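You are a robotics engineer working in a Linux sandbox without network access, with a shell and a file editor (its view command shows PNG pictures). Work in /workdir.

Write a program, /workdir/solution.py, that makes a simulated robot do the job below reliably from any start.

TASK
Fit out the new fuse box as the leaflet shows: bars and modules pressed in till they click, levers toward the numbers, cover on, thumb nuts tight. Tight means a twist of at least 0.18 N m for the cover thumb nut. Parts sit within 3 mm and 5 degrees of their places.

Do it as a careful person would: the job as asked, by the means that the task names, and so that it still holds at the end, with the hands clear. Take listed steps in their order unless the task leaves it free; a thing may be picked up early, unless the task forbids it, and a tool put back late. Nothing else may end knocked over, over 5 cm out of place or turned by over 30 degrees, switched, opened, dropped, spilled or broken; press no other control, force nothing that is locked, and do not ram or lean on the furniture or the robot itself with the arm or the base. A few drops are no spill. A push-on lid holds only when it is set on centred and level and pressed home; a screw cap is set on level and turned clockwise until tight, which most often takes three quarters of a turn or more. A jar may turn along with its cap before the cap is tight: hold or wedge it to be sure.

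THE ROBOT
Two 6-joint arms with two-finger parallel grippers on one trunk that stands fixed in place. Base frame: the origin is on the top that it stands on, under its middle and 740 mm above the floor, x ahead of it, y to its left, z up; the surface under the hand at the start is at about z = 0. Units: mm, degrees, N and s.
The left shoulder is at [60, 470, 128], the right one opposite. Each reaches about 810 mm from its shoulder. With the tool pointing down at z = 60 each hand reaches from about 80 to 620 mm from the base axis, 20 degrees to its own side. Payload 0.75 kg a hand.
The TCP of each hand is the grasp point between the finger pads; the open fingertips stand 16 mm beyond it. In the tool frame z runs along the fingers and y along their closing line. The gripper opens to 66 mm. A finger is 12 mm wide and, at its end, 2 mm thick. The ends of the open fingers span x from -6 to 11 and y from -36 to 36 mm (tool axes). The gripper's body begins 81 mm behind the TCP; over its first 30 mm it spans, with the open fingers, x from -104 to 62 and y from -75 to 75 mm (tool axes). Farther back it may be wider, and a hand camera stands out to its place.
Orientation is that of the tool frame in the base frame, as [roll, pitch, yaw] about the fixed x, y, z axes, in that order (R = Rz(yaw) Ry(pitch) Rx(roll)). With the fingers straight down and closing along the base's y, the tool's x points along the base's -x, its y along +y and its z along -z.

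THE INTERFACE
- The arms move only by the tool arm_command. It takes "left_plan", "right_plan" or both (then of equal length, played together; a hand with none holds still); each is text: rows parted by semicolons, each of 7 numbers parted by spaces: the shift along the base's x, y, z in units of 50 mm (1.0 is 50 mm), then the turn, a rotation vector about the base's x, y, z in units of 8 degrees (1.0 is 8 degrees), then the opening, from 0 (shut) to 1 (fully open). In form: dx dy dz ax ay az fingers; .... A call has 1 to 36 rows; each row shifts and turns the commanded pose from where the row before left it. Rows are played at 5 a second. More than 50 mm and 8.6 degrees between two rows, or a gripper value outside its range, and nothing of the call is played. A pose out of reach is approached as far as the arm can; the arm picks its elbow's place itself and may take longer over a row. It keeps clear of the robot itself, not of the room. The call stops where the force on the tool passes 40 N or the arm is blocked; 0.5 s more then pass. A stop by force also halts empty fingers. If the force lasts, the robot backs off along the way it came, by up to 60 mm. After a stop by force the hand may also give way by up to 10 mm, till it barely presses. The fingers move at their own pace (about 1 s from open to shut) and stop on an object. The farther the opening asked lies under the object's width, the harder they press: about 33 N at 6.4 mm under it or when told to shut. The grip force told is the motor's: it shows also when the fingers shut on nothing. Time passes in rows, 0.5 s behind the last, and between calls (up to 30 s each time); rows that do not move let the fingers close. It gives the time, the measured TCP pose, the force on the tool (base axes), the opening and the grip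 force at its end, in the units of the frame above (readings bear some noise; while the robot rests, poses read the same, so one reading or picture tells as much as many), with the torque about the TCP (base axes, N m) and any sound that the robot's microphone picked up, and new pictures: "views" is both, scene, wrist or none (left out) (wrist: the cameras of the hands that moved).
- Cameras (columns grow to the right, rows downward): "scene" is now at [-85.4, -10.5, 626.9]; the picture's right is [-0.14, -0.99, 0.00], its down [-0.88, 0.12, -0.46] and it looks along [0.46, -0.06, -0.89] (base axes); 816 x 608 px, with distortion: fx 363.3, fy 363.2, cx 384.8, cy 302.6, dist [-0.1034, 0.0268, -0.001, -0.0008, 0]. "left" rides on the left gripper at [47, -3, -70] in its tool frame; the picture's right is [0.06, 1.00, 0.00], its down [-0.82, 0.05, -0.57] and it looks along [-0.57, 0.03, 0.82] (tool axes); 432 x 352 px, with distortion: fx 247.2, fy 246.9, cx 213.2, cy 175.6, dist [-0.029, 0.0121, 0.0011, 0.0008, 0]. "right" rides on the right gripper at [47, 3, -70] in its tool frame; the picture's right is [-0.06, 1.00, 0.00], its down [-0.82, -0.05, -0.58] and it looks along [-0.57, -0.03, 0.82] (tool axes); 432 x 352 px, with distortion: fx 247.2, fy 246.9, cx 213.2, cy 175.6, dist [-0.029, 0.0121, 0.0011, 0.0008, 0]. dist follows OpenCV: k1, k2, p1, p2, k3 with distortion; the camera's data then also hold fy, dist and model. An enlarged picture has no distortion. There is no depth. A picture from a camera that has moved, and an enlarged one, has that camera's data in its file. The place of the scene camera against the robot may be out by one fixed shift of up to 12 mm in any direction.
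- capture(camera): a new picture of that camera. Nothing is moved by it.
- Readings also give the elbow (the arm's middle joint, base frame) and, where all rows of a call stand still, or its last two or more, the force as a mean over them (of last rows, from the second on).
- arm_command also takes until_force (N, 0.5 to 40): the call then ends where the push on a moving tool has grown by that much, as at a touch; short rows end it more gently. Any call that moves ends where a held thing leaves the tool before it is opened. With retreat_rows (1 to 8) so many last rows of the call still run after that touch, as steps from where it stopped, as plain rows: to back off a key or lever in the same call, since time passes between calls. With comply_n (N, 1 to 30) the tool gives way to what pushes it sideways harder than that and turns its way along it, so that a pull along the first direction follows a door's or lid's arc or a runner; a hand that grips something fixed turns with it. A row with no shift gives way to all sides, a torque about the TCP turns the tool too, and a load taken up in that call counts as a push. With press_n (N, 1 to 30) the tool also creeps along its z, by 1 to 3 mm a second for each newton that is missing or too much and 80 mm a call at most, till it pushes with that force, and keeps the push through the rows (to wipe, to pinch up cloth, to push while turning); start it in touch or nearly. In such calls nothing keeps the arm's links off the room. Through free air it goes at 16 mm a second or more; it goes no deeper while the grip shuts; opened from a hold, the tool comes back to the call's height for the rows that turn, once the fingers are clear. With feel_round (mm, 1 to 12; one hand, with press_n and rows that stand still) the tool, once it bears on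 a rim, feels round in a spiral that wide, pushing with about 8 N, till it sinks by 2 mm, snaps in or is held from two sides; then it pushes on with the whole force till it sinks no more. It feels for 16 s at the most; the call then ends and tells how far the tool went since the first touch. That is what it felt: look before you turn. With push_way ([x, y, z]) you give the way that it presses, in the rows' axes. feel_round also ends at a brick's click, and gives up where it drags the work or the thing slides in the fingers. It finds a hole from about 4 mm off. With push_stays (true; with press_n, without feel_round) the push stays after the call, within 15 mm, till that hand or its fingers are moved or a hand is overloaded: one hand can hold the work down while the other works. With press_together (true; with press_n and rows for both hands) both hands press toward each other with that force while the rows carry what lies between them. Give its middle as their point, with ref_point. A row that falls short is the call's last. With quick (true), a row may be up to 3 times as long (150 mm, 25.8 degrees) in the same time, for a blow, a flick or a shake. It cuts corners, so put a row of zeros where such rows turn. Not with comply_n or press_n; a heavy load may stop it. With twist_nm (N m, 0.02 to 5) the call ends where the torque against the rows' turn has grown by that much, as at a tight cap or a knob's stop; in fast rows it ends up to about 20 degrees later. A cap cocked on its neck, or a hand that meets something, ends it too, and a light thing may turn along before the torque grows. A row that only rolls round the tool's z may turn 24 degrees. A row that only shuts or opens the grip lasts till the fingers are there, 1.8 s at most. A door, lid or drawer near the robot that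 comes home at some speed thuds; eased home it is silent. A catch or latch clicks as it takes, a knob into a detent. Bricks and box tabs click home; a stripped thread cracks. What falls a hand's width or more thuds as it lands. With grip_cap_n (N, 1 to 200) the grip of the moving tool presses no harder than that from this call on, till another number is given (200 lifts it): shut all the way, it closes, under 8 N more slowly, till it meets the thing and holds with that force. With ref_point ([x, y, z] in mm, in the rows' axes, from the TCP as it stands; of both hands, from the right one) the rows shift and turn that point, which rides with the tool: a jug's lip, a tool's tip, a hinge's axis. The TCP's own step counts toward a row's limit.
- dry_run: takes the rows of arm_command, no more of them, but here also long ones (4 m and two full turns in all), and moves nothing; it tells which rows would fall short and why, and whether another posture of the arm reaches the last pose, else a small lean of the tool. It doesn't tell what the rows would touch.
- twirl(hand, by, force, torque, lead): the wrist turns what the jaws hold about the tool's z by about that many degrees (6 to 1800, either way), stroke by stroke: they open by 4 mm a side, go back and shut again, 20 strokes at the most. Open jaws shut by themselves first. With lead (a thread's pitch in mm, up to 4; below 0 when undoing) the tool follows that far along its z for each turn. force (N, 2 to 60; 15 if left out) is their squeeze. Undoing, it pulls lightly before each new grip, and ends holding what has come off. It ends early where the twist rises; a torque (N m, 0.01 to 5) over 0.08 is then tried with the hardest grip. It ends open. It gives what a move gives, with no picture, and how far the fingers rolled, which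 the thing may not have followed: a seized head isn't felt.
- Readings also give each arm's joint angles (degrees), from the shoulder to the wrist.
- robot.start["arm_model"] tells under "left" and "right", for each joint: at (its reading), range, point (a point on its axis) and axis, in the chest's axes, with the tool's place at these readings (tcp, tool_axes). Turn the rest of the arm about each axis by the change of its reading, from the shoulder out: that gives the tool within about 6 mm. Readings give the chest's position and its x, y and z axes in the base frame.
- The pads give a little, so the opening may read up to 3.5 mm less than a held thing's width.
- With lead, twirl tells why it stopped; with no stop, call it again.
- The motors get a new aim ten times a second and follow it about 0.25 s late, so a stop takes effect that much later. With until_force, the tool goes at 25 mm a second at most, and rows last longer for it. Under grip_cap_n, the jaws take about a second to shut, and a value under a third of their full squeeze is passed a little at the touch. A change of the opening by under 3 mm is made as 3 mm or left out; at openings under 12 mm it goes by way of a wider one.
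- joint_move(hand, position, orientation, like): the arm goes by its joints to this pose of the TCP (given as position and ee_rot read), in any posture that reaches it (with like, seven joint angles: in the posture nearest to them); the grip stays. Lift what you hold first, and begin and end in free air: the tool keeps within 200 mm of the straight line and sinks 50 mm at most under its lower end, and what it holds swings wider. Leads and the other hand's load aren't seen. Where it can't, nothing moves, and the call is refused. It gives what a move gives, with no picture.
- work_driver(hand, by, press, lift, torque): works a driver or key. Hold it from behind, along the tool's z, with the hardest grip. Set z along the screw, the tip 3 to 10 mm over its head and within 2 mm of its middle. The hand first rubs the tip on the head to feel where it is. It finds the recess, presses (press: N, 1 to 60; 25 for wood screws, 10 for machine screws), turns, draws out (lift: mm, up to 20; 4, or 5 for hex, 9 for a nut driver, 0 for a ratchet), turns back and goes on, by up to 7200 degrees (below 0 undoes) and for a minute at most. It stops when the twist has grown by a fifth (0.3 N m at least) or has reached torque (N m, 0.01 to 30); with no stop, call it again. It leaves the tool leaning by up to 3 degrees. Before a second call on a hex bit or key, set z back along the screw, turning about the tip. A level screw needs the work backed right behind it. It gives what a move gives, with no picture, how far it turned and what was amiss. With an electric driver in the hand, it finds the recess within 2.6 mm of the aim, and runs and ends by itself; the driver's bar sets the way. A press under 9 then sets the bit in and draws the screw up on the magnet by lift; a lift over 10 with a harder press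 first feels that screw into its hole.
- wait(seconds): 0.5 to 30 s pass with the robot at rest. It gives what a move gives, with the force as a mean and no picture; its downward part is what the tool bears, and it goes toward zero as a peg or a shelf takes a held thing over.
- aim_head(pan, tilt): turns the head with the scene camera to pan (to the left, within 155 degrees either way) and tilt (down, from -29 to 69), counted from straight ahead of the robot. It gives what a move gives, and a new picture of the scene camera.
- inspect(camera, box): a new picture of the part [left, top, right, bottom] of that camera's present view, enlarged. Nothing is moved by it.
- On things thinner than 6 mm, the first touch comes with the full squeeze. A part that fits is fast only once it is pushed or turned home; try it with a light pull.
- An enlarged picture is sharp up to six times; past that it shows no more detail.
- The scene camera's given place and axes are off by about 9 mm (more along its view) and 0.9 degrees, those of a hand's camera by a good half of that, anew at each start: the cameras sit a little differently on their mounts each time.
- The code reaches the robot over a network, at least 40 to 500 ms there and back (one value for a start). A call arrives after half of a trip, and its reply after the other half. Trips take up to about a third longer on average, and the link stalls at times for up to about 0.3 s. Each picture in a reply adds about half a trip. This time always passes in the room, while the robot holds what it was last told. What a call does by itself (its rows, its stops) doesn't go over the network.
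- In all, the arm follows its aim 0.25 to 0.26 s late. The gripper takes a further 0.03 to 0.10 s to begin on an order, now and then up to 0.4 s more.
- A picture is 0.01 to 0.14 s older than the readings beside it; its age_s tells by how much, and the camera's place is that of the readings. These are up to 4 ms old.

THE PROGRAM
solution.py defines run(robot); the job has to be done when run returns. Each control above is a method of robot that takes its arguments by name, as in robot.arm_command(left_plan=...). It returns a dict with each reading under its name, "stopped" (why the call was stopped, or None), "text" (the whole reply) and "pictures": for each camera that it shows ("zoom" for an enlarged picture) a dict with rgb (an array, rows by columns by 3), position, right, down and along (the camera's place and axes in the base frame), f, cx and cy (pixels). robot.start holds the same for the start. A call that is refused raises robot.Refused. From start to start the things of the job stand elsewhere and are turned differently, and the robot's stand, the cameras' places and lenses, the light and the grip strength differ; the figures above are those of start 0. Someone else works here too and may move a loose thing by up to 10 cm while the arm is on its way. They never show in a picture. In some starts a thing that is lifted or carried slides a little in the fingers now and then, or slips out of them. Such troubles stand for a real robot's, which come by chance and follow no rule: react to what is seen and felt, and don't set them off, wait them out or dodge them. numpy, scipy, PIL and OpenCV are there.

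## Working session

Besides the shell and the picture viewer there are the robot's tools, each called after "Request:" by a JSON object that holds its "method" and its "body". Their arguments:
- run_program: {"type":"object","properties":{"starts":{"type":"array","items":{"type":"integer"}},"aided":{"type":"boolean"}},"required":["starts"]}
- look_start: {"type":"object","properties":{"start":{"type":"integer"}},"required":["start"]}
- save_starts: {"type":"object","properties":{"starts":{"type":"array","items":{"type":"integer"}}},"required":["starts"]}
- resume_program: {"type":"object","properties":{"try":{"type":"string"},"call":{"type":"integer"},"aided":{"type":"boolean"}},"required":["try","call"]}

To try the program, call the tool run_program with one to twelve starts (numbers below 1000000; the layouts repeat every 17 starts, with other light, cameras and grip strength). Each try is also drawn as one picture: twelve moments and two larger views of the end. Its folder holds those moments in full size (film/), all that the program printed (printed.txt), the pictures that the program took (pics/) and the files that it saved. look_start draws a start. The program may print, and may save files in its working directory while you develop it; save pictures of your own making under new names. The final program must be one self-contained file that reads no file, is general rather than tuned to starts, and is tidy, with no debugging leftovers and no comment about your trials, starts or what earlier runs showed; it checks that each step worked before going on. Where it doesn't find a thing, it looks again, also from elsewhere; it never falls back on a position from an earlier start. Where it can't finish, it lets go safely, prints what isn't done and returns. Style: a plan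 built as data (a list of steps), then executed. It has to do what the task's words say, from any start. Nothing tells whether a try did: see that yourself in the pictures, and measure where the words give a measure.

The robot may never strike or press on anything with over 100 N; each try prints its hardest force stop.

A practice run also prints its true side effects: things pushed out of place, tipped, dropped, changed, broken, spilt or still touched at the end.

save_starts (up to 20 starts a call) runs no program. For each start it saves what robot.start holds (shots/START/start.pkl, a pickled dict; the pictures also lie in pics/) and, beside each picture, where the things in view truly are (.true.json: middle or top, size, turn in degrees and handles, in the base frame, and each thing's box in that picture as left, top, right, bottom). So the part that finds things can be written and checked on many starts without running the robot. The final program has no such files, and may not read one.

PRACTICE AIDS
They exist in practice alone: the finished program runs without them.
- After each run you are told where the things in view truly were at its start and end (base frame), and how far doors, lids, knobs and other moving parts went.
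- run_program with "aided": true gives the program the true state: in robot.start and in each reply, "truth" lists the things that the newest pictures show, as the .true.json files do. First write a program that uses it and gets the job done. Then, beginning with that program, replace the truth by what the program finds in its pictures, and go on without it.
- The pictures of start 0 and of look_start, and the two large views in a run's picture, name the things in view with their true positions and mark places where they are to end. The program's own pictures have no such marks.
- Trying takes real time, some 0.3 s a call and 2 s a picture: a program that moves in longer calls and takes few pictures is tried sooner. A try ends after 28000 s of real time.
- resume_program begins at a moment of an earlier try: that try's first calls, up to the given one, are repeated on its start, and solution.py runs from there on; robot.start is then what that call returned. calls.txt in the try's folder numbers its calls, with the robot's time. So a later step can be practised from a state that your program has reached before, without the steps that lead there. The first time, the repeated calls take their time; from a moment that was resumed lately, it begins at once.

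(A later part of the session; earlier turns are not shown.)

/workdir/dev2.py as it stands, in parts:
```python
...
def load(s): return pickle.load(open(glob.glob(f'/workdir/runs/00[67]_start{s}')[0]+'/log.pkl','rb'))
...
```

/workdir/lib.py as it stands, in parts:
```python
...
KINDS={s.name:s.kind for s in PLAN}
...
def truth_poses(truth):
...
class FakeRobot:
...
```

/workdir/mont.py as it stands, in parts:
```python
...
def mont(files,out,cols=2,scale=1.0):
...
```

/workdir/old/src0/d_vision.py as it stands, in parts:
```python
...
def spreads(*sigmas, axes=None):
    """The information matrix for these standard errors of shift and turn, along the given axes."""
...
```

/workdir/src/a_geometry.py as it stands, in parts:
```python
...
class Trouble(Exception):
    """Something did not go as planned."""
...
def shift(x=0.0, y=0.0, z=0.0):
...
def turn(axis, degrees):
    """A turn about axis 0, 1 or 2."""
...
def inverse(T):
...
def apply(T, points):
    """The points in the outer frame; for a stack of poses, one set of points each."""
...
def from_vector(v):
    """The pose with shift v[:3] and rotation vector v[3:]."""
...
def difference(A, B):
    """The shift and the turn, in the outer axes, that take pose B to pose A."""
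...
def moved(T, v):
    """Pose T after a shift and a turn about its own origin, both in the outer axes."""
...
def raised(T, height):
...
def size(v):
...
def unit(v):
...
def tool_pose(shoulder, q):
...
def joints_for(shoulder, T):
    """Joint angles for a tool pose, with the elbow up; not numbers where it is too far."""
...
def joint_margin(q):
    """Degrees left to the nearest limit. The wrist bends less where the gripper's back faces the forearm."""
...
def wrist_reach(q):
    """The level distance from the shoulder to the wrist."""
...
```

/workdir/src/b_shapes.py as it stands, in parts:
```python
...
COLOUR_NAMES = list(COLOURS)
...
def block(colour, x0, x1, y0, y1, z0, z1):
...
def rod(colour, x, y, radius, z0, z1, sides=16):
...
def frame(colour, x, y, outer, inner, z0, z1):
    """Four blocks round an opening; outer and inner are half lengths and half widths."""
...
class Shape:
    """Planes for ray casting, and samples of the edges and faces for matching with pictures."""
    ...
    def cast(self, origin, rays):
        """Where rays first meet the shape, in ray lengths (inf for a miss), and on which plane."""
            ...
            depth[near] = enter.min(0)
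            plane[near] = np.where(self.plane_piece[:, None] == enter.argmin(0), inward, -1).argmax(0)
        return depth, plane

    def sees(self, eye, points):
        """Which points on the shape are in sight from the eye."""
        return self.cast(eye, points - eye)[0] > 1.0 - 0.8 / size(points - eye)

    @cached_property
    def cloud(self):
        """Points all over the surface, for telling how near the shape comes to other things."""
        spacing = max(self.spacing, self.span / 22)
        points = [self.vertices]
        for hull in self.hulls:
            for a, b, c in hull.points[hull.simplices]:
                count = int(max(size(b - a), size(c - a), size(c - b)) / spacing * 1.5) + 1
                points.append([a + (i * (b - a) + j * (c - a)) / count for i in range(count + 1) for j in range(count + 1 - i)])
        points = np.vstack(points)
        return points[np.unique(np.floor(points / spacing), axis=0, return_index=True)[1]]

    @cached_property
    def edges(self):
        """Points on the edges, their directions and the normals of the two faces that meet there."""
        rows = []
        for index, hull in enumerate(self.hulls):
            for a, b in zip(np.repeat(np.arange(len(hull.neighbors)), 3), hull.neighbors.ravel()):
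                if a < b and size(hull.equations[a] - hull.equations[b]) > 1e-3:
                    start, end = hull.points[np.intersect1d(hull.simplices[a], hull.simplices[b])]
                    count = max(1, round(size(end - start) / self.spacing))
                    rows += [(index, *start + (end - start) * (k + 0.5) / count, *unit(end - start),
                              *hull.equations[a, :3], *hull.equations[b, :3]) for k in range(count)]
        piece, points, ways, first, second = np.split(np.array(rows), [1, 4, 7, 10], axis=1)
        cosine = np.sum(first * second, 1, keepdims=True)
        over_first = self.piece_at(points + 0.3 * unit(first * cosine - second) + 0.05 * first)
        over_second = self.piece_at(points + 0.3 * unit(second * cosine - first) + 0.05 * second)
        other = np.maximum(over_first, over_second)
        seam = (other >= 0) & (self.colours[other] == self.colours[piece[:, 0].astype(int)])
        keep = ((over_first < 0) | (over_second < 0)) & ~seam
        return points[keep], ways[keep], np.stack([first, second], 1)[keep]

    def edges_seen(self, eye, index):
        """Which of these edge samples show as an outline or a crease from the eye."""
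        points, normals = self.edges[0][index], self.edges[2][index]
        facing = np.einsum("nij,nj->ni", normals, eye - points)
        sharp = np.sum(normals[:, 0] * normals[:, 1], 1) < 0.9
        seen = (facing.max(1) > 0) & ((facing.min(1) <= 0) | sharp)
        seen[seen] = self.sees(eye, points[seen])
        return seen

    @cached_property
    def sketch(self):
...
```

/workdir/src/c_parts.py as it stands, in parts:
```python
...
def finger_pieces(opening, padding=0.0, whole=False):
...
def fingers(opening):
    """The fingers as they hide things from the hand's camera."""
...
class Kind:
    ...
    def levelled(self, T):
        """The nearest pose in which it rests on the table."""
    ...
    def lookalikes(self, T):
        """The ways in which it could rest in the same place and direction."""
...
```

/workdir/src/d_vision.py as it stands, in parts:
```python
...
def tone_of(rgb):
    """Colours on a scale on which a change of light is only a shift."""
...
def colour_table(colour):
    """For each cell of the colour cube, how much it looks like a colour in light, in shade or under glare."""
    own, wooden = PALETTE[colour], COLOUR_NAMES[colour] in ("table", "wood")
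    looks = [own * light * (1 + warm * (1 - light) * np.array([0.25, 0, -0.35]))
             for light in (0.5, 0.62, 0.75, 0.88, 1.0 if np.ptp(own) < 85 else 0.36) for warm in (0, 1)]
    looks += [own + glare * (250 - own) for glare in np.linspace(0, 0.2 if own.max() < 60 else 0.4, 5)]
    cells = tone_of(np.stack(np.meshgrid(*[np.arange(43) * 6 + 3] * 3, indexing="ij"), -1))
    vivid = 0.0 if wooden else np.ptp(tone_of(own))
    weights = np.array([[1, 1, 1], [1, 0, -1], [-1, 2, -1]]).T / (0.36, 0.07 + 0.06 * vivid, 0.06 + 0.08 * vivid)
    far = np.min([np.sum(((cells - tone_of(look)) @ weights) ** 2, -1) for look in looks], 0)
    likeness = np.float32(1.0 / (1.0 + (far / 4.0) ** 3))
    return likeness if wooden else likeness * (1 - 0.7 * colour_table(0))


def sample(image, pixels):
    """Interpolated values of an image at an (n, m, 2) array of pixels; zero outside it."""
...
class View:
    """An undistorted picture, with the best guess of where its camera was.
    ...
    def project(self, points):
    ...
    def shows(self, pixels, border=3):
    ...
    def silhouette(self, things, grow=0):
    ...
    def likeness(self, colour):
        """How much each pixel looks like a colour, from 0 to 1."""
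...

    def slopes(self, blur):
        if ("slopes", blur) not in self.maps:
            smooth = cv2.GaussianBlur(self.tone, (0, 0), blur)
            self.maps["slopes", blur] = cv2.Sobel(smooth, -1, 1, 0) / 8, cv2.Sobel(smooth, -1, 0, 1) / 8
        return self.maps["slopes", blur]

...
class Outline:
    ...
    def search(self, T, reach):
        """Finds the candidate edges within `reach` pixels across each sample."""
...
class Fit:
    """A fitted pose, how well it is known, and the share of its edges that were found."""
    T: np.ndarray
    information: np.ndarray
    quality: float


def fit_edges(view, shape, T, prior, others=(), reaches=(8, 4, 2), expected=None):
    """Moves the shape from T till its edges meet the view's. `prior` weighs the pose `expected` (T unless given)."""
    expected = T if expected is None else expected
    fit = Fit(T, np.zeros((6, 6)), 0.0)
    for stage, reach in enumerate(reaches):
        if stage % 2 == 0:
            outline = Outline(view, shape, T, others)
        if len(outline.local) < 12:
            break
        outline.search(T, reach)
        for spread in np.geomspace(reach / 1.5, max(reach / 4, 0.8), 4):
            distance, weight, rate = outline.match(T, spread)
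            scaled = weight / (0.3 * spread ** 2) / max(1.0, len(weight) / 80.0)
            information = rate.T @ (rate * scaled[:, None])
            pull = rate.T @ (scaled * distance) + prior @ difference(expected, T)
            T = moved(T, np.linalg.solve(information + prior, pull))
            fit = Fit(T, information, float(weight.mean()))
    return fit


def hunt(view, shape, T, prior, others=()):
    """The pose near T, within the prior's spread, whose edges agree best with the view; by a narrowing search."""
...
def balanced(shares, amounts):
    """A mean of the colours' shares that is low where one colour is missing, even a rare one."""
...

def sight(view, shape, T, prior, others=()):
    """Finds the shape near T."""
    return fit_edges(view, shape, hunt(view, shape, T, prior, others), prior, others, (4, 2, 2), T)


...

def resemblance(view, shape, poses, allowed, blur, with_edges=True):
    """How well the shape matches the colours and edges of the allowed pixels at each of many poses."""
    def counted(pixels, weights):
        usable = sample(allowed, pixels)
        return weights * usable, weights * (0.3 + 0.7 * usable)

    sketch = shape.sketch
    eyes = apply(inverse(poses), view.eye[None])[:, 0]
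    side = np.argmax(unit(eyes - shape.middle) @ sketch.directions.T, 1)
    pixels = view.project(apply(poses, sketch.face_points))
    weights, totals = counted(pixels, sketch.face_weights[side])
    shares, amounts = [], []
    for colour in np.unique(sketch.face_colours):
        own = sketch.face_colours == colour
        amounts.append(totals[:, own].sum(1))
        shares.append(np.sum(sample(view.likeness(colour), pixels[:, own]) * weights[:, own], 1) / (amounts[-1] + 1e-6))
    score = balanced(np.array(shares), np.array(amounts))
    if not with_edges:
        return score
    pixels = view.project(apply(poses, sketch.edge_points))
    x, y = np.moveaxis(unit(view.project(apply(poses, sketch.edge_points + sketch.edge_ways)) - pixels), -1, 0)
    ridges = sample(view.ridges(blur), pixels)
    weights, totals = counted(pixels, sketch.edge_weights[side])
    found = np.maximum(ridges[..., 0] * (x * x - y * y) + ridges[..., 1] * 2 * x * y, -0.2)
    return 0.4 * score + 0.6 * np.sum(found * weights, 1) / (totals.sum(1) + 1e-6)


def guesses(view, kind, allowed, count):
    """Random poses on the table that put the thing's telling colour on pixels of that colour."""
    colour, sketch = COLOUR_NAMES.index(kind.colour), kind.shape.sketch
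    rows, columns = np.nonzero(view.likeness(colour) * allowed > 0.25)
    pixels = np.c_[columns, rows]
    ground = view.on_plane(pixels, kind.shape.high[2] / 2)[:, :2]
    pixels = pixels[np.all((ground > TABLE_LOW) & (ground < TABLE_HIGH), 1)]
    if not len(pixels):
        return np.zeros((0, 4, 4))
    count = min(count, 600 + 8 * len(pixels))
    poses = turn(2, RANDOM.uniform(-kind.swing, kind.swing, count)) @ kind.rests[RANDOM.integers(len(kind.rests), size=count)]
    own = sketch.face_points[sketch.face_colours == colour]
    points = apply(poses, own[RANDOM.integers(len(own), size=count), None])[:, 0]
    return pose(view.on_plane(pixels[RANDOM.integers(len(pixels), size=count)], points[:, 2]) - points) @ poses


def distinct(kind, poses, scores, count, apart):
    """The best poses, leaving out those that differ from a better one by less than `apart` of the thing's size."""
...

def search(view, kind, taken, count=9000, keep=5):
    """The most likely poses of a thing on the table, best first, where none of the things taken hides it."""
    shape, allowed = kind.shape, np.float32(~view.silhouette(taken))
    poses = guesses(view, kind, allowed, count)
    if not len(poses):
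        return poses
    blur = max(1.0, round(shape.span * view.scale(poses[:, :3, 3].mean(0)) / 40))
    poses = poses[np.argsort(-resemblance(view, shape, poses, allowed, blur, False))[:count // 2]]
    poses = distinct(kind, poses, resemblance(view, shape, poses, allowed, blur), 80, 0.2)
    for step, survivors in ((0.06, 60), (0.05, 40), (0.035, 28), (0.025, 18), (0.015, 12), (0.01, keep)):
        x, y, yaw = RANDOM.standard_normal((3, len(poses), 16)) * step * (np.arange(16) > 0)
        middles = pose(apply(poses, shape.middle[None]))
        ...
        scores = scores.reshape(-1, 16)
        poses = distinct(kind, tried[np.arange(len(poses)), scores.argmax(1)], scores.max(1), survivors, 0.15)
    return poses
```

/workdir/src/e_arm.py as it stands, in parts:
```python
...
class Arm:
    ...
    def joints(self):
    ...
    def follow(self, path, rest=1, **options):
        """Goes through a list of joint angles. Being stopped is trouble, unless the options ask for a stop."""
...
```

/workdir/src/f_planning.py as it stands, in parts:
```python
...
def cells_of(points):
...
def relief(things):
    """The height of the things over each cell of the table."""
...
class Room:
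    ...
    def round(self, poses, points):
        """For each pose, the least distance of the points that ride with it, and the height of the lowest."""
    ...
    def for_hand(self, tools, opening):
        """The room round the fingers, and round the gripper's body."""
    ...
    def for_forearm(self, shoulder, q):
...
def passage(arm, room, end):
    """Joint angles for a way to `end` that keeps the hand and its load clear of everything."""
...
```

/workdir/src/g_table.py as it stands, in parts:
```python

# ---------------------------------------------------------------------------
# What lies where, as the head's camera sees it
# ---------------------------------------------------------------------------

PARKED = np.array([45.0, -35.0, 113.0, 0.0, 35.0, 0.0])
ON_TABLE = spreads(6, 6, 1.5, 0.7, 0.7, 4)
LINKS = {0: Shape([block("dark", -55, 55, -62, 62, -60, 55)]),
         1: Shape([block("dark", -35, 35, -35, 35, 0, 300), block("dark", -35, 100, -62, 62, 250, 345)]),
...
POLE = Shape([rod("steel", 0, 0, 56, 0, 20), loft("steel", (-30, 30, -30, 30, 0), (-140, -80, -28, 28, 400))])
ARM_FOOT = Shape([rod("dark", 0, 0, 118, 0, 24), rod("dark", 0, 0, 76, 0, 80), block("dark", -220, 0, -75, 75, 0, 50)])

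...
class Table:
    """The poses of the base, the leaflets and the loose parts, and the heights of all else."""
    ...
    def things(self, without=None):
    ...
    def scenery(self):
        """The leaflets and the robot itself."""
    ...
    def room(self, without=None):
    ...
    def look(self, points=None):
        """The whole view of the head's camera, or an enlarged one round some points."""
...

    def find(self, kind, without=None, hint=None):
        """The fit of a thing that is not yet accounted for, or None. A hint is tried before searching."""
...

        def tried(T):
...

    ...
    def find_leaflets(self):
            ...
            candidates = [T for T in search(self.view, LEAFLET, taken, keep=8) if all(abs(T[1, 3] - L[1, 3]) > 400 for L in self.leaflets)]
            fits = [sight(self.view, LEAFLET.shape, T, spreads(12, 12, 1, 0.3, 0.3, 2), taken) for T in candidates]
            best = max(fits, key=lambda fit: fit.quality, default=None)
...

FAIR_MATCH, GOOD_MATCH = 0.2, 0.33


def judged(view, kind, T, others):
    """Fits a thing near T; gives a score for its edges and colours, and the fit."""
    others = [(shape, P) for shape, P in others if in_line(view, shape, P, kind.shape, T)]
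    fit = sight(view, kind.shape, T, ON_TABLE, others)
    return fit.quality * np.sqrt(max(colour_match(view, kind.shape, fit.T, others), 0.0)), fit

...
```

View /workdir/view/a.png

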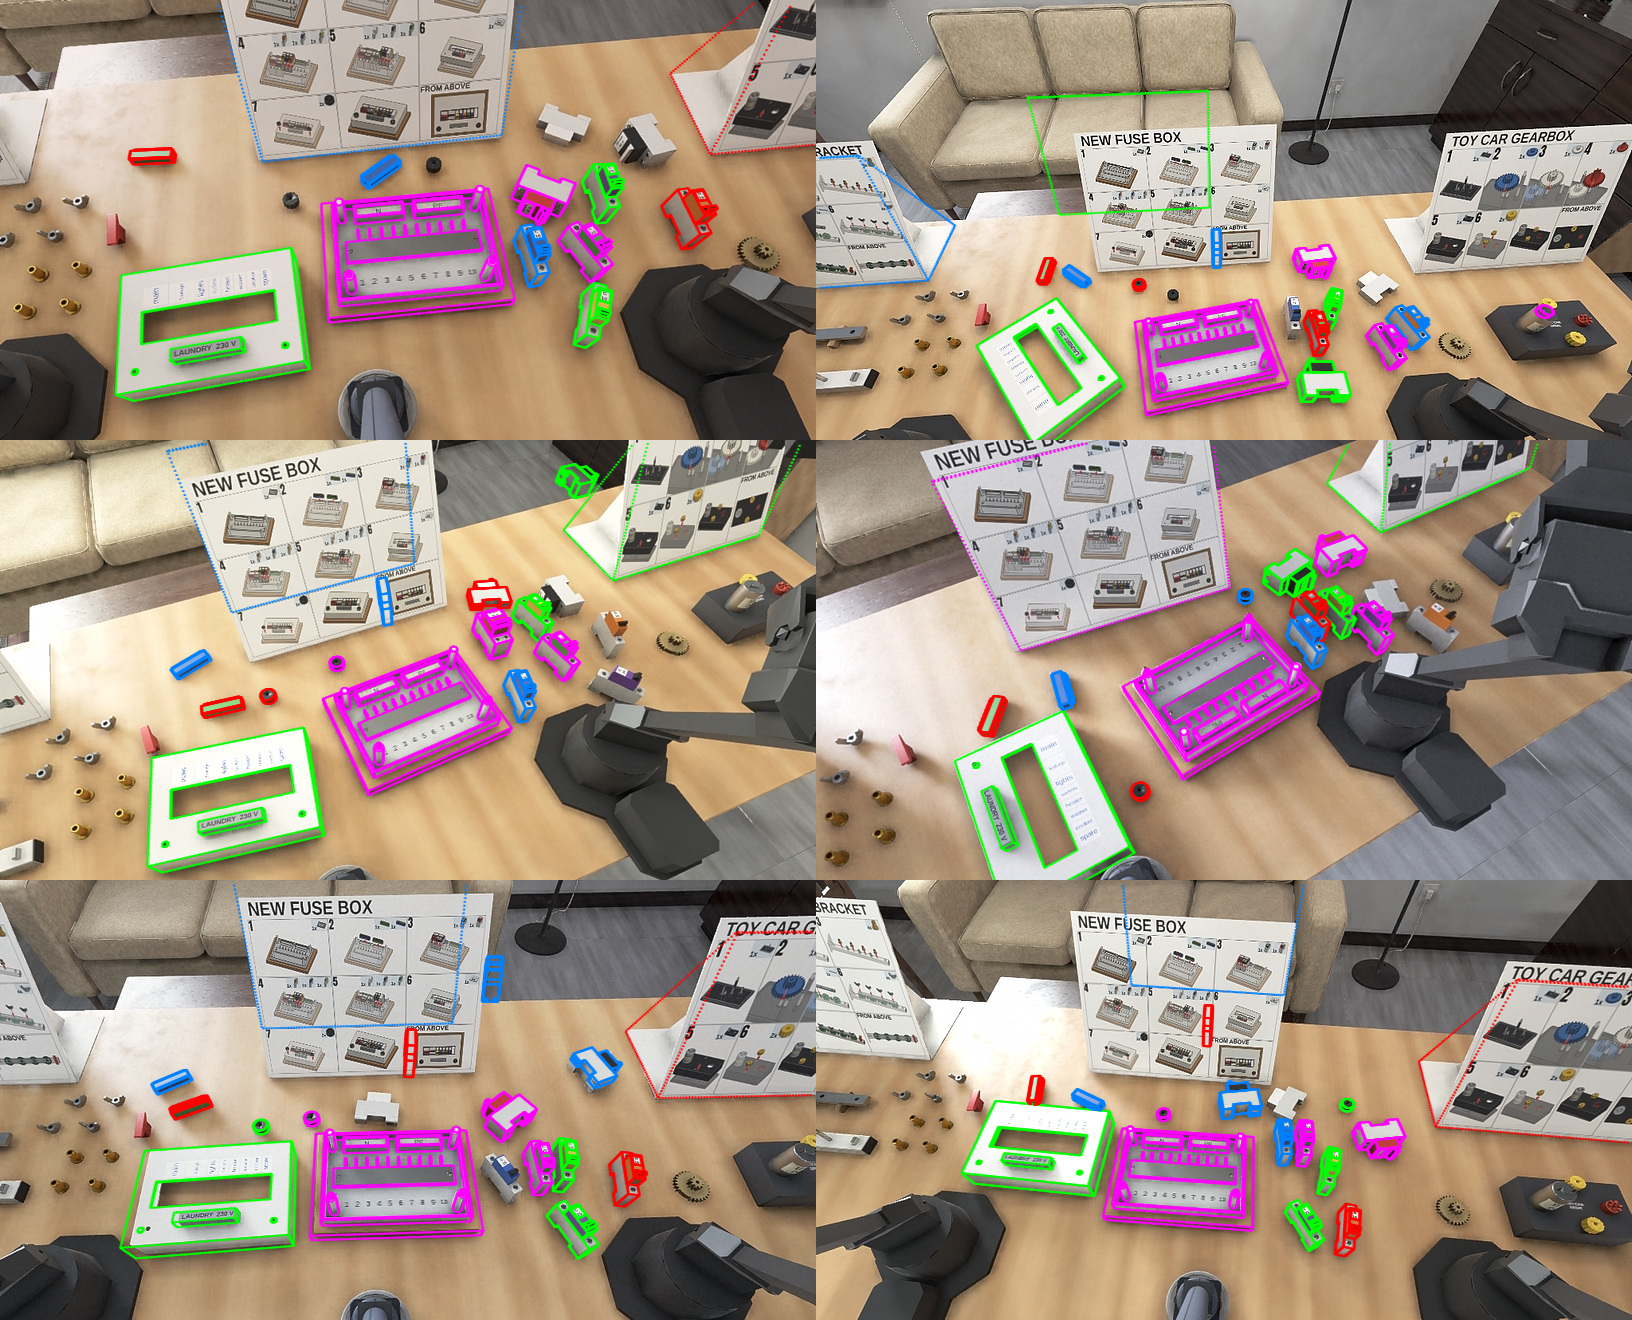

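```bash
cd /workdir && python3 - <<'EOF'
p='src/b_shapes.py';s=open(p).read()
a=s.index('    @cached_property\n    def sketch(self)')
s=s[:a]+'''    @cached_property
    def sketch(self):
        """What shows of the shape from each of many directions."""
        heights, angles = np.linspace(-0.99, 0.99, 120), np.arange(120) * np.pi * (3 - np.sqrt(5))
        directions = np.c_[np.sqrt(1 - heights ** 2)[:, None] * np.c_[np.cos(angles), np.sin(angles)], heights]
        points, ways, _ = self.edges
        sides = []
        for eye in self.middle + max(3 * self.span, 600) * directions:
            rays = RANDOM.uniform(self.low, self.high, (500, 3)) - eye
            depth, plane = self.cast(eye, rays)
            hit = np.flatnonzero(np.isfinite(depth))
            colours = self.colours[self.plane_piece[plane]]
            share = np.bincount(colours[hit])[colours[hit]] ** -0.5
            faces = RANDOM.choice(hit, 60, p=share / share.sum())
            edges = np.arange(len(points))[::1 + len(points) // 400]
            edges = edges[self.edges_seen(eye, edges)]
            across = unit(np.cross(ways[edges], points[edges] - eye)) * (4 + self.span / 80)
            beside = np.vstack([points[edges] + across, points[edges] - across])
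            beside = beside[np.isinf(self.cast(eye, beside - eye)[0])]
            edges = edges[np.linspace(0, len(edges) - 1, 70).astype(int)]
            sides.append((eye + rays[faces] * depth[faces, None], colours[faces], points[edges], ways[edges],
                          beside[np.linspace(0, len(beside) - 1, 30).astype(int)]))
        return Sketch(directions, *map(np.array, zip(*sides)))


@dataclass
class Sketch:
    """For each direction: points on the faces, points on the edges, and points just outside the outline."""
    directions: np.ndarray
    face_points: np.ndarray
    face_colours: np.ndarray
    edge_points: np.ndarray
    edge_ways: np.ndarray
    halo_points: np.ndarray
'''
open(p,'w').write(s)

p='src/d_vision.py';s=open(p).read()
s=s.replace('''    likeness = np.float32(1.0 / (1.0 + (far / 4.0) ** 3))
    return likeness if wooden else likeness * (1 - 0.7 * colour_table(0))
''','''    return np.float32(1.0 / (1.0 + (far / 4.0) ** 3))
''')
s=s.replace('''    def slopes(self''','''    @cached_property
    def ground(self):
        """1 where the bare table shows: smooth patches, of which a good part has its colour."""
        x, y = self.slopes(0.5)
        warmth = self.tone[..., 0] - self.tone[..., 2]
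        smooth = np.sum(x * x + y * y, -1) < 0.045 ** 2
        smooth &= (self.likeness(0) > 0.3) | ((self.tone.min(-1) > tone_of(150)) & (warmth > -0.04))
        count, patches = cv2.connectedComponents(cv2.erode(np.uint8(smooth), np.ones((2, 2), np.uint8)), connectivity=4)
        areas = np.bincount(patches.ravel(), minlength=count)
        wooden = np.bincount(patches.ravel(), ((self.likeness(0) > 0.5) & (warmth > 0.27)).ravel(), count)
        bare = (wooden > 0.25 * areas) & (areas > 25) & (np.arange(count) > 0)
        return cv2.dilate(np.float32(bare[patches]), np.ones((3, 3), np.uint8))

    def slopes(self''')
a=s.index('def sight(');b=s.index('# ---------------------------------------------------------------------------\n# Searching')
s=s[:a]+'''def sight(view, shape, T, prior, others=(), tries=1):
    """Finds the shape near T. Further tries start from the best so far."""
    best = Fit(T, np.zeros((6, 6)), -1.0)
    for attempt in range(tries):
        fit = fit_edges(view, shape, hunt(view, shape, best.T, prior * (1, 3)[attempt % 2], others), prior, others, (4, 2, 2), T)
        best = max(best, fit, key=lambda fit: fit.quality)
    return best


'''+s[b:]
a=s.index('def resemblance(');b=s.index('def guesses(')
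s=s[:a]+'''def resemblance(view, shape, poses, allowed, blur, with_edges=True):
    """How well the shape matches the colours and edges of the allowed pixels at each of many poses."""
    def mean(values, pixels, among=True):
        usable = sample(allowed, pixels) * among
        amount = np.sum(0.25 * among + 0.75 * usable, 1)
        return np.sum(values * usable, 1) / (amount + 1e-6), amount

    sketch = shape.sketch
    eyes = apply(inverse(poses), view.eye[None])[:, 0]
    side = np.argmax(unit(eyes - shape.middle) @ sketch.directions.T, 1)
    faces, halo = (view.project(apply(poses, points[side])) for points in (sketch.face_points, sketch.halo_points))
    solid = 1 - 0.85 * sample(view.ground, faces)
    shares = [mean(sample(view.likeness(colour), faces) * (1 if COLOUR_NAMES[colour] == "wood" else solid), faces,
                   sketch.face_colours[side] == colour) for colour in np.unique(shape.colours)]
    score = balanced(*np.swapaxes(shares, 0, 1)) * (0.3 + 0.7 * np.sqrt(mean(sample(view.ground, halo), halo)[0]))
    if not with_edges:
        return score
    pixels = view.project(apply(poses, sketch.edge_points[side]))
    x, y = np.moveaxis(unit(view.project(apply(poses, (sketch.edge_points + sketch.edge_ways)[side])) - pixels), -1, 0)
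    ridges = sample(view.ridges(blur), pixels)
    return score * (0.25 + mean(np.maximum(ridges[..., 0] * (x * x - y * y) + ridges[..., 1] * 2 * x * y, -0.2), pixels)[0])


'''+s[b:]
s=s.replace('np.nonzero(view.likeness(colour) * allowed > 0.25)','np.nonzero(view.likeness(colour) * allowed * (1 - view.ground) > 0.3)')
s=s.replace("    own = sketch.face_points[sketch.face_colours == colour]\n","    own = sketch.face_points[sketch.face_colours == colour]\n")
open(p,'w').write(s)

p='src/g_table.py';s=open(p).read()
s=s.replace('np.array([45.0, -35.0','np.array([12.0, -35.0')
a=s.index('LINKS = {');b=s.index('POLE =')
s=s[:a]+'''LINKS = {0: Shape([block("dark", -32, 32, -52, 52, -60, 28)]),
         1: Shape([block("dark", -22, 22, -24, 24, 0, 300), block("dark", -35, 100, -62, 62, 250, 345)]),
         3: Shape([block("dark", -40, 40, -45, 45, 0, 330)]), 6: Shape(GRIPPER_BODY.pieces + finger_pieces(66, 4, True))}
'''+s[b:]
s=s.replace('rod("dark", 0, 0, 118, 0, 24), rod("dark", 0, 0, 76, 0, 80)','rod("dark", 0, 0, 114, 0, 20), rod("dark", 0, 0, 70, 0, 80)')
s=s.replace('''ON_TABLE = spreads(6, 6, 1.5, 0.7, 0.7, 4)
''','''ROUGHLY_ON_TABLE, ON_TABLE = spreads(10, 10, 9, 1.1, 1.1, 3), spreads(6, 6, 2, 0.7, 0.7, 4)
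''')
s=s.replace('''    fit = sight(view, kind.shape, T, ON_TABLE, others)
''','''    fit = sight(view, kind.shape, T, *((ROUGHLY_ON_TABLE, others, 4) if kind is BASE else (ON_TABLE, others, 1)))
''')
a=s.index('            fits = [sight(self.view, LEAFLET');b=s.index('FAIR_MATCH, GOOD')
s=s[:a]+'''            scores = resemblance(self.view, LEAFLET.shape, np.array(candidates), np.float32(~self.view.silhouette(taken)), 1.5) if candidates else [0]
            print('leaf',np.round(scores[:3],2),end=' ')
            if max(scores) < 0.15:
                break
            best = candidates[np.argmax(scores)]
            self.leaflets.append(LEAFLET.levelled(fit_edges(self.view, LEAFLET.shape, best, spreads(8, 8, 1, 0.3, 0.3, 2), taken, (5, 3, 2)).T))


'''+s[b:]
open(p,'w').write(s)
EOF
cat > v5.py <<'EOF'
from lib import *
ims=[]
for s in (34,36,38,40,41,42):
    r=FakeRobot(s);v=View(r.S['full']);im=v.rgb[:,:,::-1].copy();im[v.ground>0]//=3;im[v.ground>0,1]+=80
    ims.append(cv2.resize(im[:480],None,fx=.75,fy=.75,interpolation=cv2.INTER_AREA))
mont(ims,'view/b.png',3)
EOF
python3 v5.py; python3 u2.py 34 36 38 40 41 42
```

```text
34 base 0.43 [ -2.02 -12.08   7.2   -0.37   0.22   0.13]
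leaf [0.46 0.33 0.27] leaf [0.19 0.18 0.21] leaf [0.19] leaf [0] cover 0.72 1/0; neutral 0.60 4/1; earth b 0.57 3/0; main sw 0.46 3/1; yellow  0.39 2/0; blue br 0.45 1/0; orange  0.46 3/1; green b 0.45 2/1; purple  0.47 3/0; earth l 0.19 NONE; blank m 0.61 3/1; first t 0.54 4/2; second  0.51 8/2; 24.2s 43
36 base 0.49 [-8.85  0.62 -6.02 -0.49  0.68  0.  ]
leaf [0.45 0.41 0.35] leaf [0.41 0.36 0.32] leaf [0.28 0.26 0.23] leaf [0.23 0.23] cover 0.72 2/0; neutral 0.49 2/0; earth b 0.39 6/1; main sw 0.52 2/2; yellow  0.40 2/0; blue br 0.53 2/0; orange  0.49 3/0; green b 0.45 2/0; purple  0.48 3/0; earth l 0.46 3/1; blank m 0.54 5/179; first t 0.56 2/7; second  0.57 4/11; 20.7s 42
38 base 0.45 [-15.16  -2.92  -2.35   0.25   1.26   0.02]
leaf [0.37 0.36 0.37] leaf [0.43 0.33 0.33] leaf [0.24 0.25] leaf [0] cover 0.72 2/0; neutral 0.70 3/1; earth b 0.60 4/1; main sw 0.47 1/0; yellow  0.28 90/136; blue br 0.51 1/0; orange  0.44 2/0; green b 0.47 2/1; purple  0.47 4/1; earth l 0.45 1/1; blank m 0.27 894/145; first t 0.51 5/7; second  0.49 7/12; 21.5s 46
40 base 0.41 [ 5.2   3.56 17.94 -0.49  0.22  0.73]
leaf [0.47 0.35 0.31] leaf [0.31 0.22 0.21] leaf [0.26 0.18] leaf [0] cover 0.66 1/0; neutral 0.32 1/0; earth b 0.52 1/0; main sw 0.43 2/1; yellow  0.33 1/1; blue br 0.45 1/0; orange  0.41 2/1; green b 0.44 1/0; purple  0.45 2/0; earth l 0.51 1/1; blank m 0.52 8/1; first t 0.55 3/13; second  0.52 3/14; 20.1s 41
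41 base 0.45 [ -2.31   6.97 -21.77  -0.13   0.47   0.11]
leaf [0.45 0.4  0.34] leaf [0.36 0.29 0.26] leaf [0.26 0.25 0.19] leaf [0] cover 0.71 2/0; neutral 0.57 3/0; earth b 0.43 3/1; main sw 0.51 1/1; yellow  0.41 1/0; blue br 0.47 2/0; orange  0.48 1/0; green b 0.41 1/0; purple  0.47 4/1; earth l 0.47 3/1; blank m 0.56 1/1; first t 0.54 3/2; second  0.50 6/11; 20.3s 39
42 base 0.47 [ -0.02  14.46 -11.76  -0.33   0.45  -0.62]
leaf [0.41 0.38 0.39] leaf [0.43 0.31 0.32] leaf [0.32 0.3  0.25] leaf [0] cover 0.67 0/0; neutral 0.52 2/0; earth b 0.39 1/0; main sw 0.51 0/1; yellow  0.40 1/0; blue br 0.43 2/0; orange  0.41 1/0; green b 0.46 0/0; purple  0.43 4/0; earth l 0.46 1/1; blank m 0.59 4/179; first t 0.62 2/5; second  0.61 4/9; 20.0s 47
```

View /workdir/view/b.png

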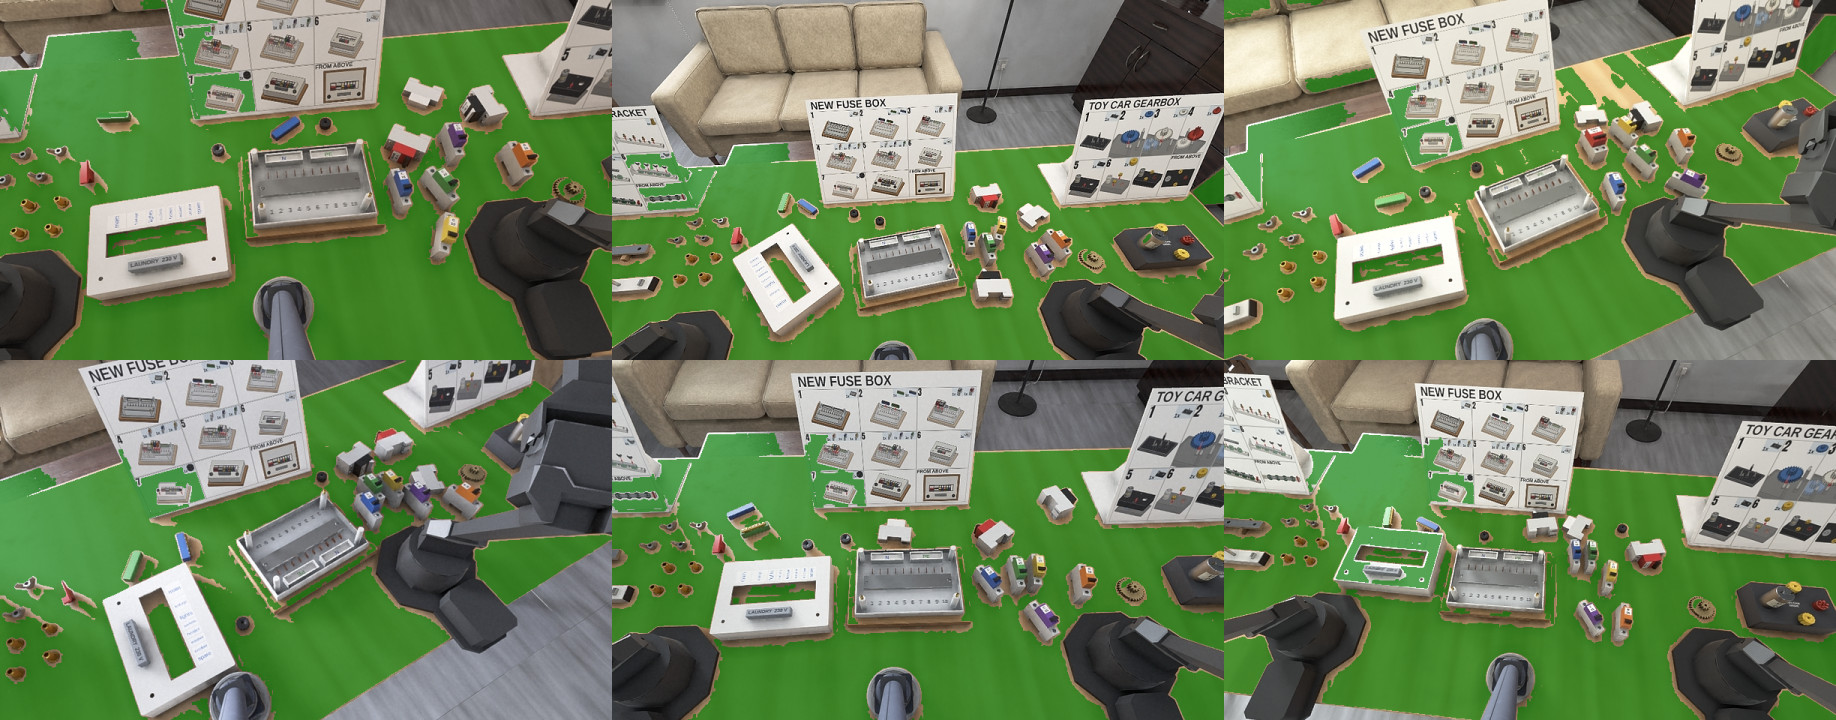

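```bash
cd /workdir && python3 - <<'EOF'
p='src/d_vision.py';s=open(p).read()
s=s.replace('''    cells = tone_of(np.stack(np.meshgrid''','''    looks += [np.minimum(own * light, 250) for light in (1.15, 1.3)]
    cells = tone_of(np.stack(np.meshgrid''')
s=s.replace('def search(view, kind, taken, count=9000, keep=5):','def search(view, kind, taken, effort=1):')
s=s.replace('''    shape, allowed = kind.shape, np.float32(~view.silhouette(taken))
    poses = guesses(view, kind, allowed, count)''','''    shape, allowed = kind.shape, np.float32(~view.silhouette(taken))
    poses = guesses(view, kind, allowed, effort)''')
s=s.replace('''[:count // 2]]
    poses = distinct(kind, poses, resemblance(view, shape, poses, allowed, blur), 80, 0.2)''','''[:3000 * effort]]
    poses = distinct(kind, poses, resemblance(view, shape, poses, allowed, blur), 80 * effort, 0.2)''')
s=s.replace('(0.01, keep)):','(0.01, 4)):').replace('scores.max(1), survivors, 0.15)','scores.max(1), survivors * effort, 0.15)')
s=s.replace('def guesses(view, kind, allowed, count):','def guesses(view, kind, allowed, effort):').replace('count = min(count, 600 + 8 * len(pixels))','count = effort * min(9000, 600 + 8 * len(pixels))')
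open(p,'w').write(s)

p='src/g_table.py';s=open(p).read()
a=s.index('    def find(self, kind');b=s.index('def judged(')
s=s[:a]+'''    def find(self, kind, without=None, hint=None, effort=1):
        """The fit of a thing that is not yet accounted for, or None. A hint is tried before searching."""
        taken = self.things(without) + self.scenery()
        occupied, views = relief(taken[:len(self.things(without)) + len(self.leaflets)]) > 0, []

        def tried(T):
            middle = apply(T, kind.shape.middle)
            if occupied[tuple(cells_of(middle))]:
                return 0.0, None
            if not any(size(middle - seen) < 20 for seen, _ in views):
                views.append((middle, self.look(apply(T, kind.shape.vertices))))
            return judged(min(views, key=lambda entry: size(entry[0] - middle))[1], kind, T, taken)

        def best_of(poses):
            return max([(score, fit), *map(tried, poses)], key=lambda entry: entry[0])

        score, fit = (0.0, None) if hint is None else tried(hint)
        if score < GOOD_MATCH:
            score, fit = best_of(search(self.view, kind, taken, effort))
            if fit:
                score, fit = best_of(kind.lookalikes(fit.T))
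        note("find", kind.colour, round(score, 2), effort)
        return fit if score > (GOOD_MATCH if effort == 1 else FAIR_MATCH) else None

    def find_parts(self, steps):
        """Looks for the parts of these steps: the plainest first, since each one found explains some of the picture."""
        steps = sorted(steps, key=lambda step: (step.kind is not COVER, step.kind.colour in ("white", "dark"), step.kind is NUT))
        hints = {step: self.loose.pop(step, None) for step in steps}
        for effort in (1, 2, 3):
            for step in steps:
                fit = None if step in self.loose else self.find(step.kind, hint=hints[step], effort=effort)
                if fit:
                    self.loose[step] = step.kind.levelled(fit.T)

    def find_leaflets(self):
        self.leaflets = []
        for _ in range(3):
            taken = self.things() + self.scenery()
            found = [T for T in search(self.view, LEAFLET, taken, 2) if all(abs(T[1, 3] - other[1, 3]) > 410 for other in self.leaflets)]
            if not found or resemblance(self.view, LEAFLET.shape, found[0][None], np.float32(~self.view.silhouette(taken)), 1.5) < 0.17:
                break
            fit = fit_edges(self.view, LEAFLET.shape, found[0], spreads(8, 8, 1, 0.3, 0.3, 2), taken, (5, 3, 2))
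            self.leaflets.append(LEAFLET.levelled(fit.T))

    def map_clutter(self):
        """Whatever else hides the table may reach as high over each cell as it does in the picture."""
        view = self.view
        wooden = (view.likeness(0) > 0.5) & (view.tone[..., 0] - view.tone[..., 2] > 0.27)
        other = np.uint8((view.ground == 0) & ~wooden & ~view.silhouette(self.things() + self.scenery(), 5))
        other = cv2.morphologyEx(cv2.morphologyEx(other, cv2.MORPH_OPEN, np.ones((2, 2))), cv2.MORPH_CLOSE, np.ones((7, 7)))
        other = np.float32(cv2.dilate(other, np.ones((3, 3))))
        points = np.dstack([MAP_LOW + CELL * np.moveaxis(np.indices(MAP_SHAPE), 0, -1), np.zeros(MAP_SHAPE)])
        in_sight, on_table = view.shows(view.project(points)), points[..., 0] > 0
        self.clutter = np.float32(100 * (on_table & ~in_sight))
        cells = np.argwhere(in_sight & on_table & (sample(other, view.project(points)) > 0.5))
        heights = np.arange(0, 270, 5)
        columns = view.project(points[tuple(cells.T)][:, None] + np.outer(heights, (0, 0, 1)))
        covered = np.vstack([sample(other, part) > 0.5 for part in np.array_split(columns, 20)]) if len(cells) > 20 else np.ones((len(cells), 1))
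        self.clutter[tuple(cells.T)] = 8 + 5 * np.cumprod(covered, 1).sum(1)


FAIR_MATCH, GOOD_MATCH = 0.3, 0.36


'''+s[b:]
s=s.replace('''    return fit.quality * np.sqrt(max(colour''','''    return fit.quality * np.sqrt(max(colour''')
open(p,'w').write(s)
p='src/d_vision.py';s=open(p).read()
s=s.replace('''    quality: float

''','''    quality: float
    view: View = None

''').replace('fit = Fit(T, information, float(weight.mean()))','fit = Fit(T, information, float(weight.mean()), view)')
open(p,'w').write(s)
EOF
cat > src/h_calibration.py <<'EOF'


# ---------------------------------------------------------------------------
# Calibration: the errors of the joints' readings and of the cameras' places, from views of the base and the fingers
# ---------------------------------------------------------------------------

HEAD_ERRORS = (9, 9, 12, 0.9, 0.9, 0.9)
ARM_ERRORS = (0.8, 0.8, 0.8, 2.5, 2.0, 4.0, 4, 4, 4, 0.6, 0.6, 0.6, 1.5, 1.5, 1.5)


def swayed(centre, T, shift_error, turn_error):
    """The covariance of the pose T when it sways with everything else about a centre."""
    lever = np.eye(6)
    lever[:3, 3:] = np.radians(np.cross(np.eye(3), T[:3, 3] - centre)).T
    return lever @ np.diag([shift_error ** 2] * 3 + [turn_error ** 2] * 3) @ lever.T


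class Sighting:
    """The pose of a thing in a camera's frame. `stated` is the head camera's stated pose, or the joints' readings."""

    def __init__(self, fit, arm=None, stated=None):
        self.arm, self.stated, self.T = arm, stated, inverse(fit.view.T) @ fit.T
        axes = np.kron(np.eye(2), fit.view.T[:3, :3])
        spread = np.linalg.inv(axes.T @ fit.information @ axes + spreads(50, 50, 50, 10, 10, 10))
        spread += swayed(np.zeros(3), self.T, 0.4, 0.15) + np.diag([0.04] * 3 + [0.02] * 3)
        self.weights = np.linalg.inv(np.linalg.cholesky(spread))


class Calibration:
    def __init__(self, table, base_fit):
        self.table, self.base = table, BASE.levelled(base_fit.T)
        self.sightings = [Sighting(base_fit, stated=base_fit.view.T @ inverse(table.correction))]
        self.errors = np.r_[50, 50, 10, HEAD_ERRORS, ARM_ERRORS, ARM_ERRORS]
        self.values = np.zeros(len(self.errors))

    def adopt(self, values):
        self.table.base, self.table.correction = self.base @ shift(*values[:2]) @ turn(2, values[2]), from_vector(values[3:9])
        for arm, own in zip(self.table.arms, values[9:].reshape(2, -1)):
            arm.offsets, arm.mount, arm.shoulder = own[:6], moved(arm.read_mount, own[6:12]), SHOULDERS[arm.hand] + own[12:]

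    def misfits(self, values):
        self.adopt(values)
        misfits = []
        for seen in self.sightings:
            if seen.arm is None:
                expected = inverse(seen.stated @ self.table.correction) @ self.table.base
            elif seen.stated is None:
                expected = inverse(seen.arm.mount)
            else:
                expected = inverse(tool_pose(seen.arm.shoulder, seen.stated + seen.arm.offsets) @ seen.arm.mount) @ self.table.base
            misfit = seen.weights @ difference(expected, seen.T)
            misfits.append(misfit / (1 + misfit @ misfit / 30) ** 0.35)
        return np.concatenate([values / self.errors, *misfits])

    def solve(self):
        self.values = least_squares(self.misfits, self.values, x_scale=self.errors, max_nfev=15, ftol=1e-3).x
        self.adopt(self.values)

    def viewpoints(self, arm, room, count):
        """Postures from which the hand's camera sees the base, as unlike each other as can be."""
        distance = RANDOM.uniform(220, 560, 4000)
        bearing, slant, roll = RANDOM.uniform((0, 0, 0), (360, 52, 360), (len(distance), 3)).T
        aside = turn(0, RANDOM.uniform(-18, 0, len(distance))) @ turn(1, RANDOM.uniform(-8, 8, len(distance)))
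        cameras = raised(self.table.base, 30) @ turn(2, bearing) @ turn(1, slant) @ shift(z=distance) @ DOWN @ turn(2, roll) @ aside
        tools = cameras @ inverse(arm.mount)
        q = joints_for(arm.shoulder, tools)
        good = np.flatnonzero((joint_margin(q) > 10) & (tools[:, 2, 2] < -0.4) & (wrist_reach(q) > 150))
        good = good[np.minimum(np.min(room.for_hand(tools[good], 66), 0), room.for_forearm(arm.shoulder, q[good])) > 40]
        good = good[np.argsort(distance[good])[:max(60, len(good) // 3)]]
        chosen, scaled = [0], q[good] / (25, 25, 25, 25, 20, 70)
        while len(chosen) < min(count, len(good)):
            chosen.append(size(scaled[:, None] - scaled[chosen]).min(1).argmax())
        return sorted(q[good[chosen]], key=lambda joints: joints[5]) if len(good) else []

    def measure(self, arm, room):
        seen = 0
        for posture, opening in zip(self.viewpoints(arm, room, 8), itertools.cycle((66, 40, 20))):
            arm.opening = opening
            arm.follow(passage(arm, room, posture), 3)
            view, read = arm.look()
            tool, width = view.T @ inverse(arm.mount), round(arm.width * 2) / 2
            doubt = swayed(view.eye, self.table.base, *((8, 3.5) if seen < 2 else (3, 1.2))) + np.diag([9, 9, 9, 1, 1, 1])
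            base = sight(view, BASE.shape, self.table.base, np.linalg.inv(doubt), [(fingers(width), tool)], 4 if seen < 2 else 2)
            tips = sight(view, Shape(finger_pieces(width), 0.7), tool, np.linalg.inv(swayed(view.eye, tool, 4, 0.6)))
            note("calibration", round(base.quality, 2), round(tips.quality, 2), difference(base.T, self.table.base), view=view,
                 draw=[(BASE.shape, base.T), (Shape(finger_pieces(width), 0.7), tips.T)])
            if tips.quality > 0.4:
                self.sightings.append(Sighting(tips, arm))
            if base.quality > 0.3:
                self.sightings.append(Sighting(base, arm, read))
                seen += 1
            self.solve()
        if seen < 3:
            raise Trouble(f"the {arm.hand} hand's camera does not find the base")
EOF
cat >> lib.py <<'EOF'
NOTE={'n':0,'robot':None,'quiet':False}
def note(*a,view=None,draw=None,**k):
    NOTE['n']+=1;r=NOTE['robot']
    line=' '.join(('%.2f'%x if isinstance(x,float) else str(np.round(x,1)) if isinstance(x,np.ndarray) else str(x)) for x in a)
    if r is None:
        if not NOTE['quiet']: print(line)
        return
    with open('log.txt','a') as f: f.write('%d c%d t%.0f %s\n'%(NOTE['n'],r.calls,r.time,line))
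    if view is not None:
        cv2.imwrite('n%04d.jpg'%NOTE['n'],globals()['draw'](view,draw or [],2,r=12),[cv2.IMWRITE_JPEG_QUALITY,85])
        pickle.dump(dict(png=cv2.imencode('.png',view.rgb)[1],f=view.f,centre=view.centre,T=view.T,poses=[T for _,T in draw or []]),open('n%04d.pkl'%NOTE['n'],'wb'))
def noted(path):
    d=pickle.load(open(path,'rb'));v=View(dict(rgb=cv2.imdecode(d['png'],1),f=d['f'],cx=d['centre'][0],cy=d['centre'][1]),d['T']);return v,d['poses']
class Spy:
    """counts calls, keeps truth"""
    def __init__(s,robot): s._r=robot;s.calls=0;s.time=robot.start.get('time_s',0);s.start=robot.start;s.Refused=robot.Refused;NOTE['robot']=s
    def __getattr__(s,n):
        def call(**k):
            out=getattr(s._r,n)(**k);s.calls+=1;s.time=out.get('time_s',s.time)
            if 'text' in out and n!='inspect':
                with open('replies.txt','a') as f: f.write('c%d %s %s\n%s\n'%(s.calls,n,{a:(b if not isinstance(b,str) else b.count(';')+1) for a,b in k.items()},out['text']))
            return out
        return call
    def truth(s,cam='scene'): return truth_poses(s.capture(camera=cam).get('truth',[]))
EOF
cat > u2.py <<'EOF'
from lib import *
ims=[];NOTE['quiet']=True
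for s in map(int,sys.argv[1:]):
    r=FakeRobot(s);t=Table(r,r.arms);t.view=t.look();t0=time.time();P=r.truth
    f=t.find(BASE,effort=2);print(s,'base %.2f'%f.quality,difference(f.T,P['base']))
    t.correction=inverse(t.view.T)@P['base']@inverse(f.T)@t.view.T;t.base=P['base'];t.view=t.look()
    t.find_leaflets();t.find_parts(PLAN);t.map_clutter()
    for st in PLAN:
        if st not in t.loose: print(st.name,'NONE',end='; ');continue
        d=min([difference(t.loose[st]@turn(2,y),P[n]) for y in st.kind.symmetries for n in P if KINDS[n] is st.kind],key=size)
        if size(d[:3])>8 or (size(d[3:])>4 and st.kind is not NUT): print(st.name,'%d/%d'%(size(d[:3]),size(d[3:])),end='; ')
    print([T[:2,3].round() for T in t.leaflets],P.get('leaflet',np.eye(4))[:2,3],'%.1fs'%(time.time()-t0),r.n)
    pickle.dump((t.base,t.leaflets,t.clutter,{st.name:T for st,T in t.loose.items()}),open(f'surv{s}.pkl','wb'))
    H=np.maximum(t.clutter,relief(t.things()+FIXTURES+[(LEAFLET_STEPS,T) for T in t.leaflets]))
    im=cv2.applyColorMap(np.uint8(np.clip(np.sqrt(H)*16,0,255)),cv2.COLORMAP_TURBO)[::-1,::-1][20:360,100:-100];ims.append(im)
mont(ims,'view/a.png',2)
EOF
python3 u2.py 34 38 40 44 & sleep 1; sed 's/a.png/b.png/' u2.py > u2b.py; python3 u2b.py 42 47 48 50; wait
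```

```text
34 base 0.44 [ -2.06 -12.05   7.28  -0.35   0.22   0.13]
blank module 3/180; [array([545., -55.]), array([ 457., -827.])] [539. -55.] 21.4s 36
38 base 0.47 [-15.18  -2.9   -2.33   0.24   1.28   0.01]
blank module 2/180; [array([ 585., -179.]), array([ 518., -976.]), array([783., 243.])] [0. 0.] 17.8s 41
40 base 0.44 [ 4.96  3.68 18.22 -0.38  0.3   0.8 ]
[array([ 560., -211.]), array([ 508., -977.]), array([827., 227.])] [0. 0.] 21.1s 52
44 base 0.52 [-3.87 -7.5   2.52 -0.84  0.52  0.05]
blank module 2/180; [array([ 517., -760.]), array([597., -14.]), array([746., 440.])] [590. -18.] 17.6s 40
42 base 0.45 [ -0.08  14.45 -11.67  -0.28   0.4   -0.6 ]
earth leakage switch 0/180; blank module 3/180; [array([596.,  96.]), array([ 512., -665.]), array([599., 827.])] [589.  95.] 25.2s 55
47 base 0.44 [-2.03 -8.34  3.62 -0.84  0.65 -0.14]
blank module 1/179; [array([581.,  13.]), array([ 524., -758.]), array([820., 503.])] [581.  16.] 23.1s 48
48 base 0.44 [  7.6  -24.98   8.8   -1.4   -0.16  -0.37]
blank module 0/180; [array([594.,  -2.]), array([ 519., -778.]), array([914., 495.])] [589.  -5.] 20.7s 41
50 base 0.43 [25.33 -6.35 -5.48 -0.09 -0.97 -0.63]
[array([576., -60.]), array([ 517., -823.]), array([800., 374.])] [571. -63.] 20.1s 41
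```

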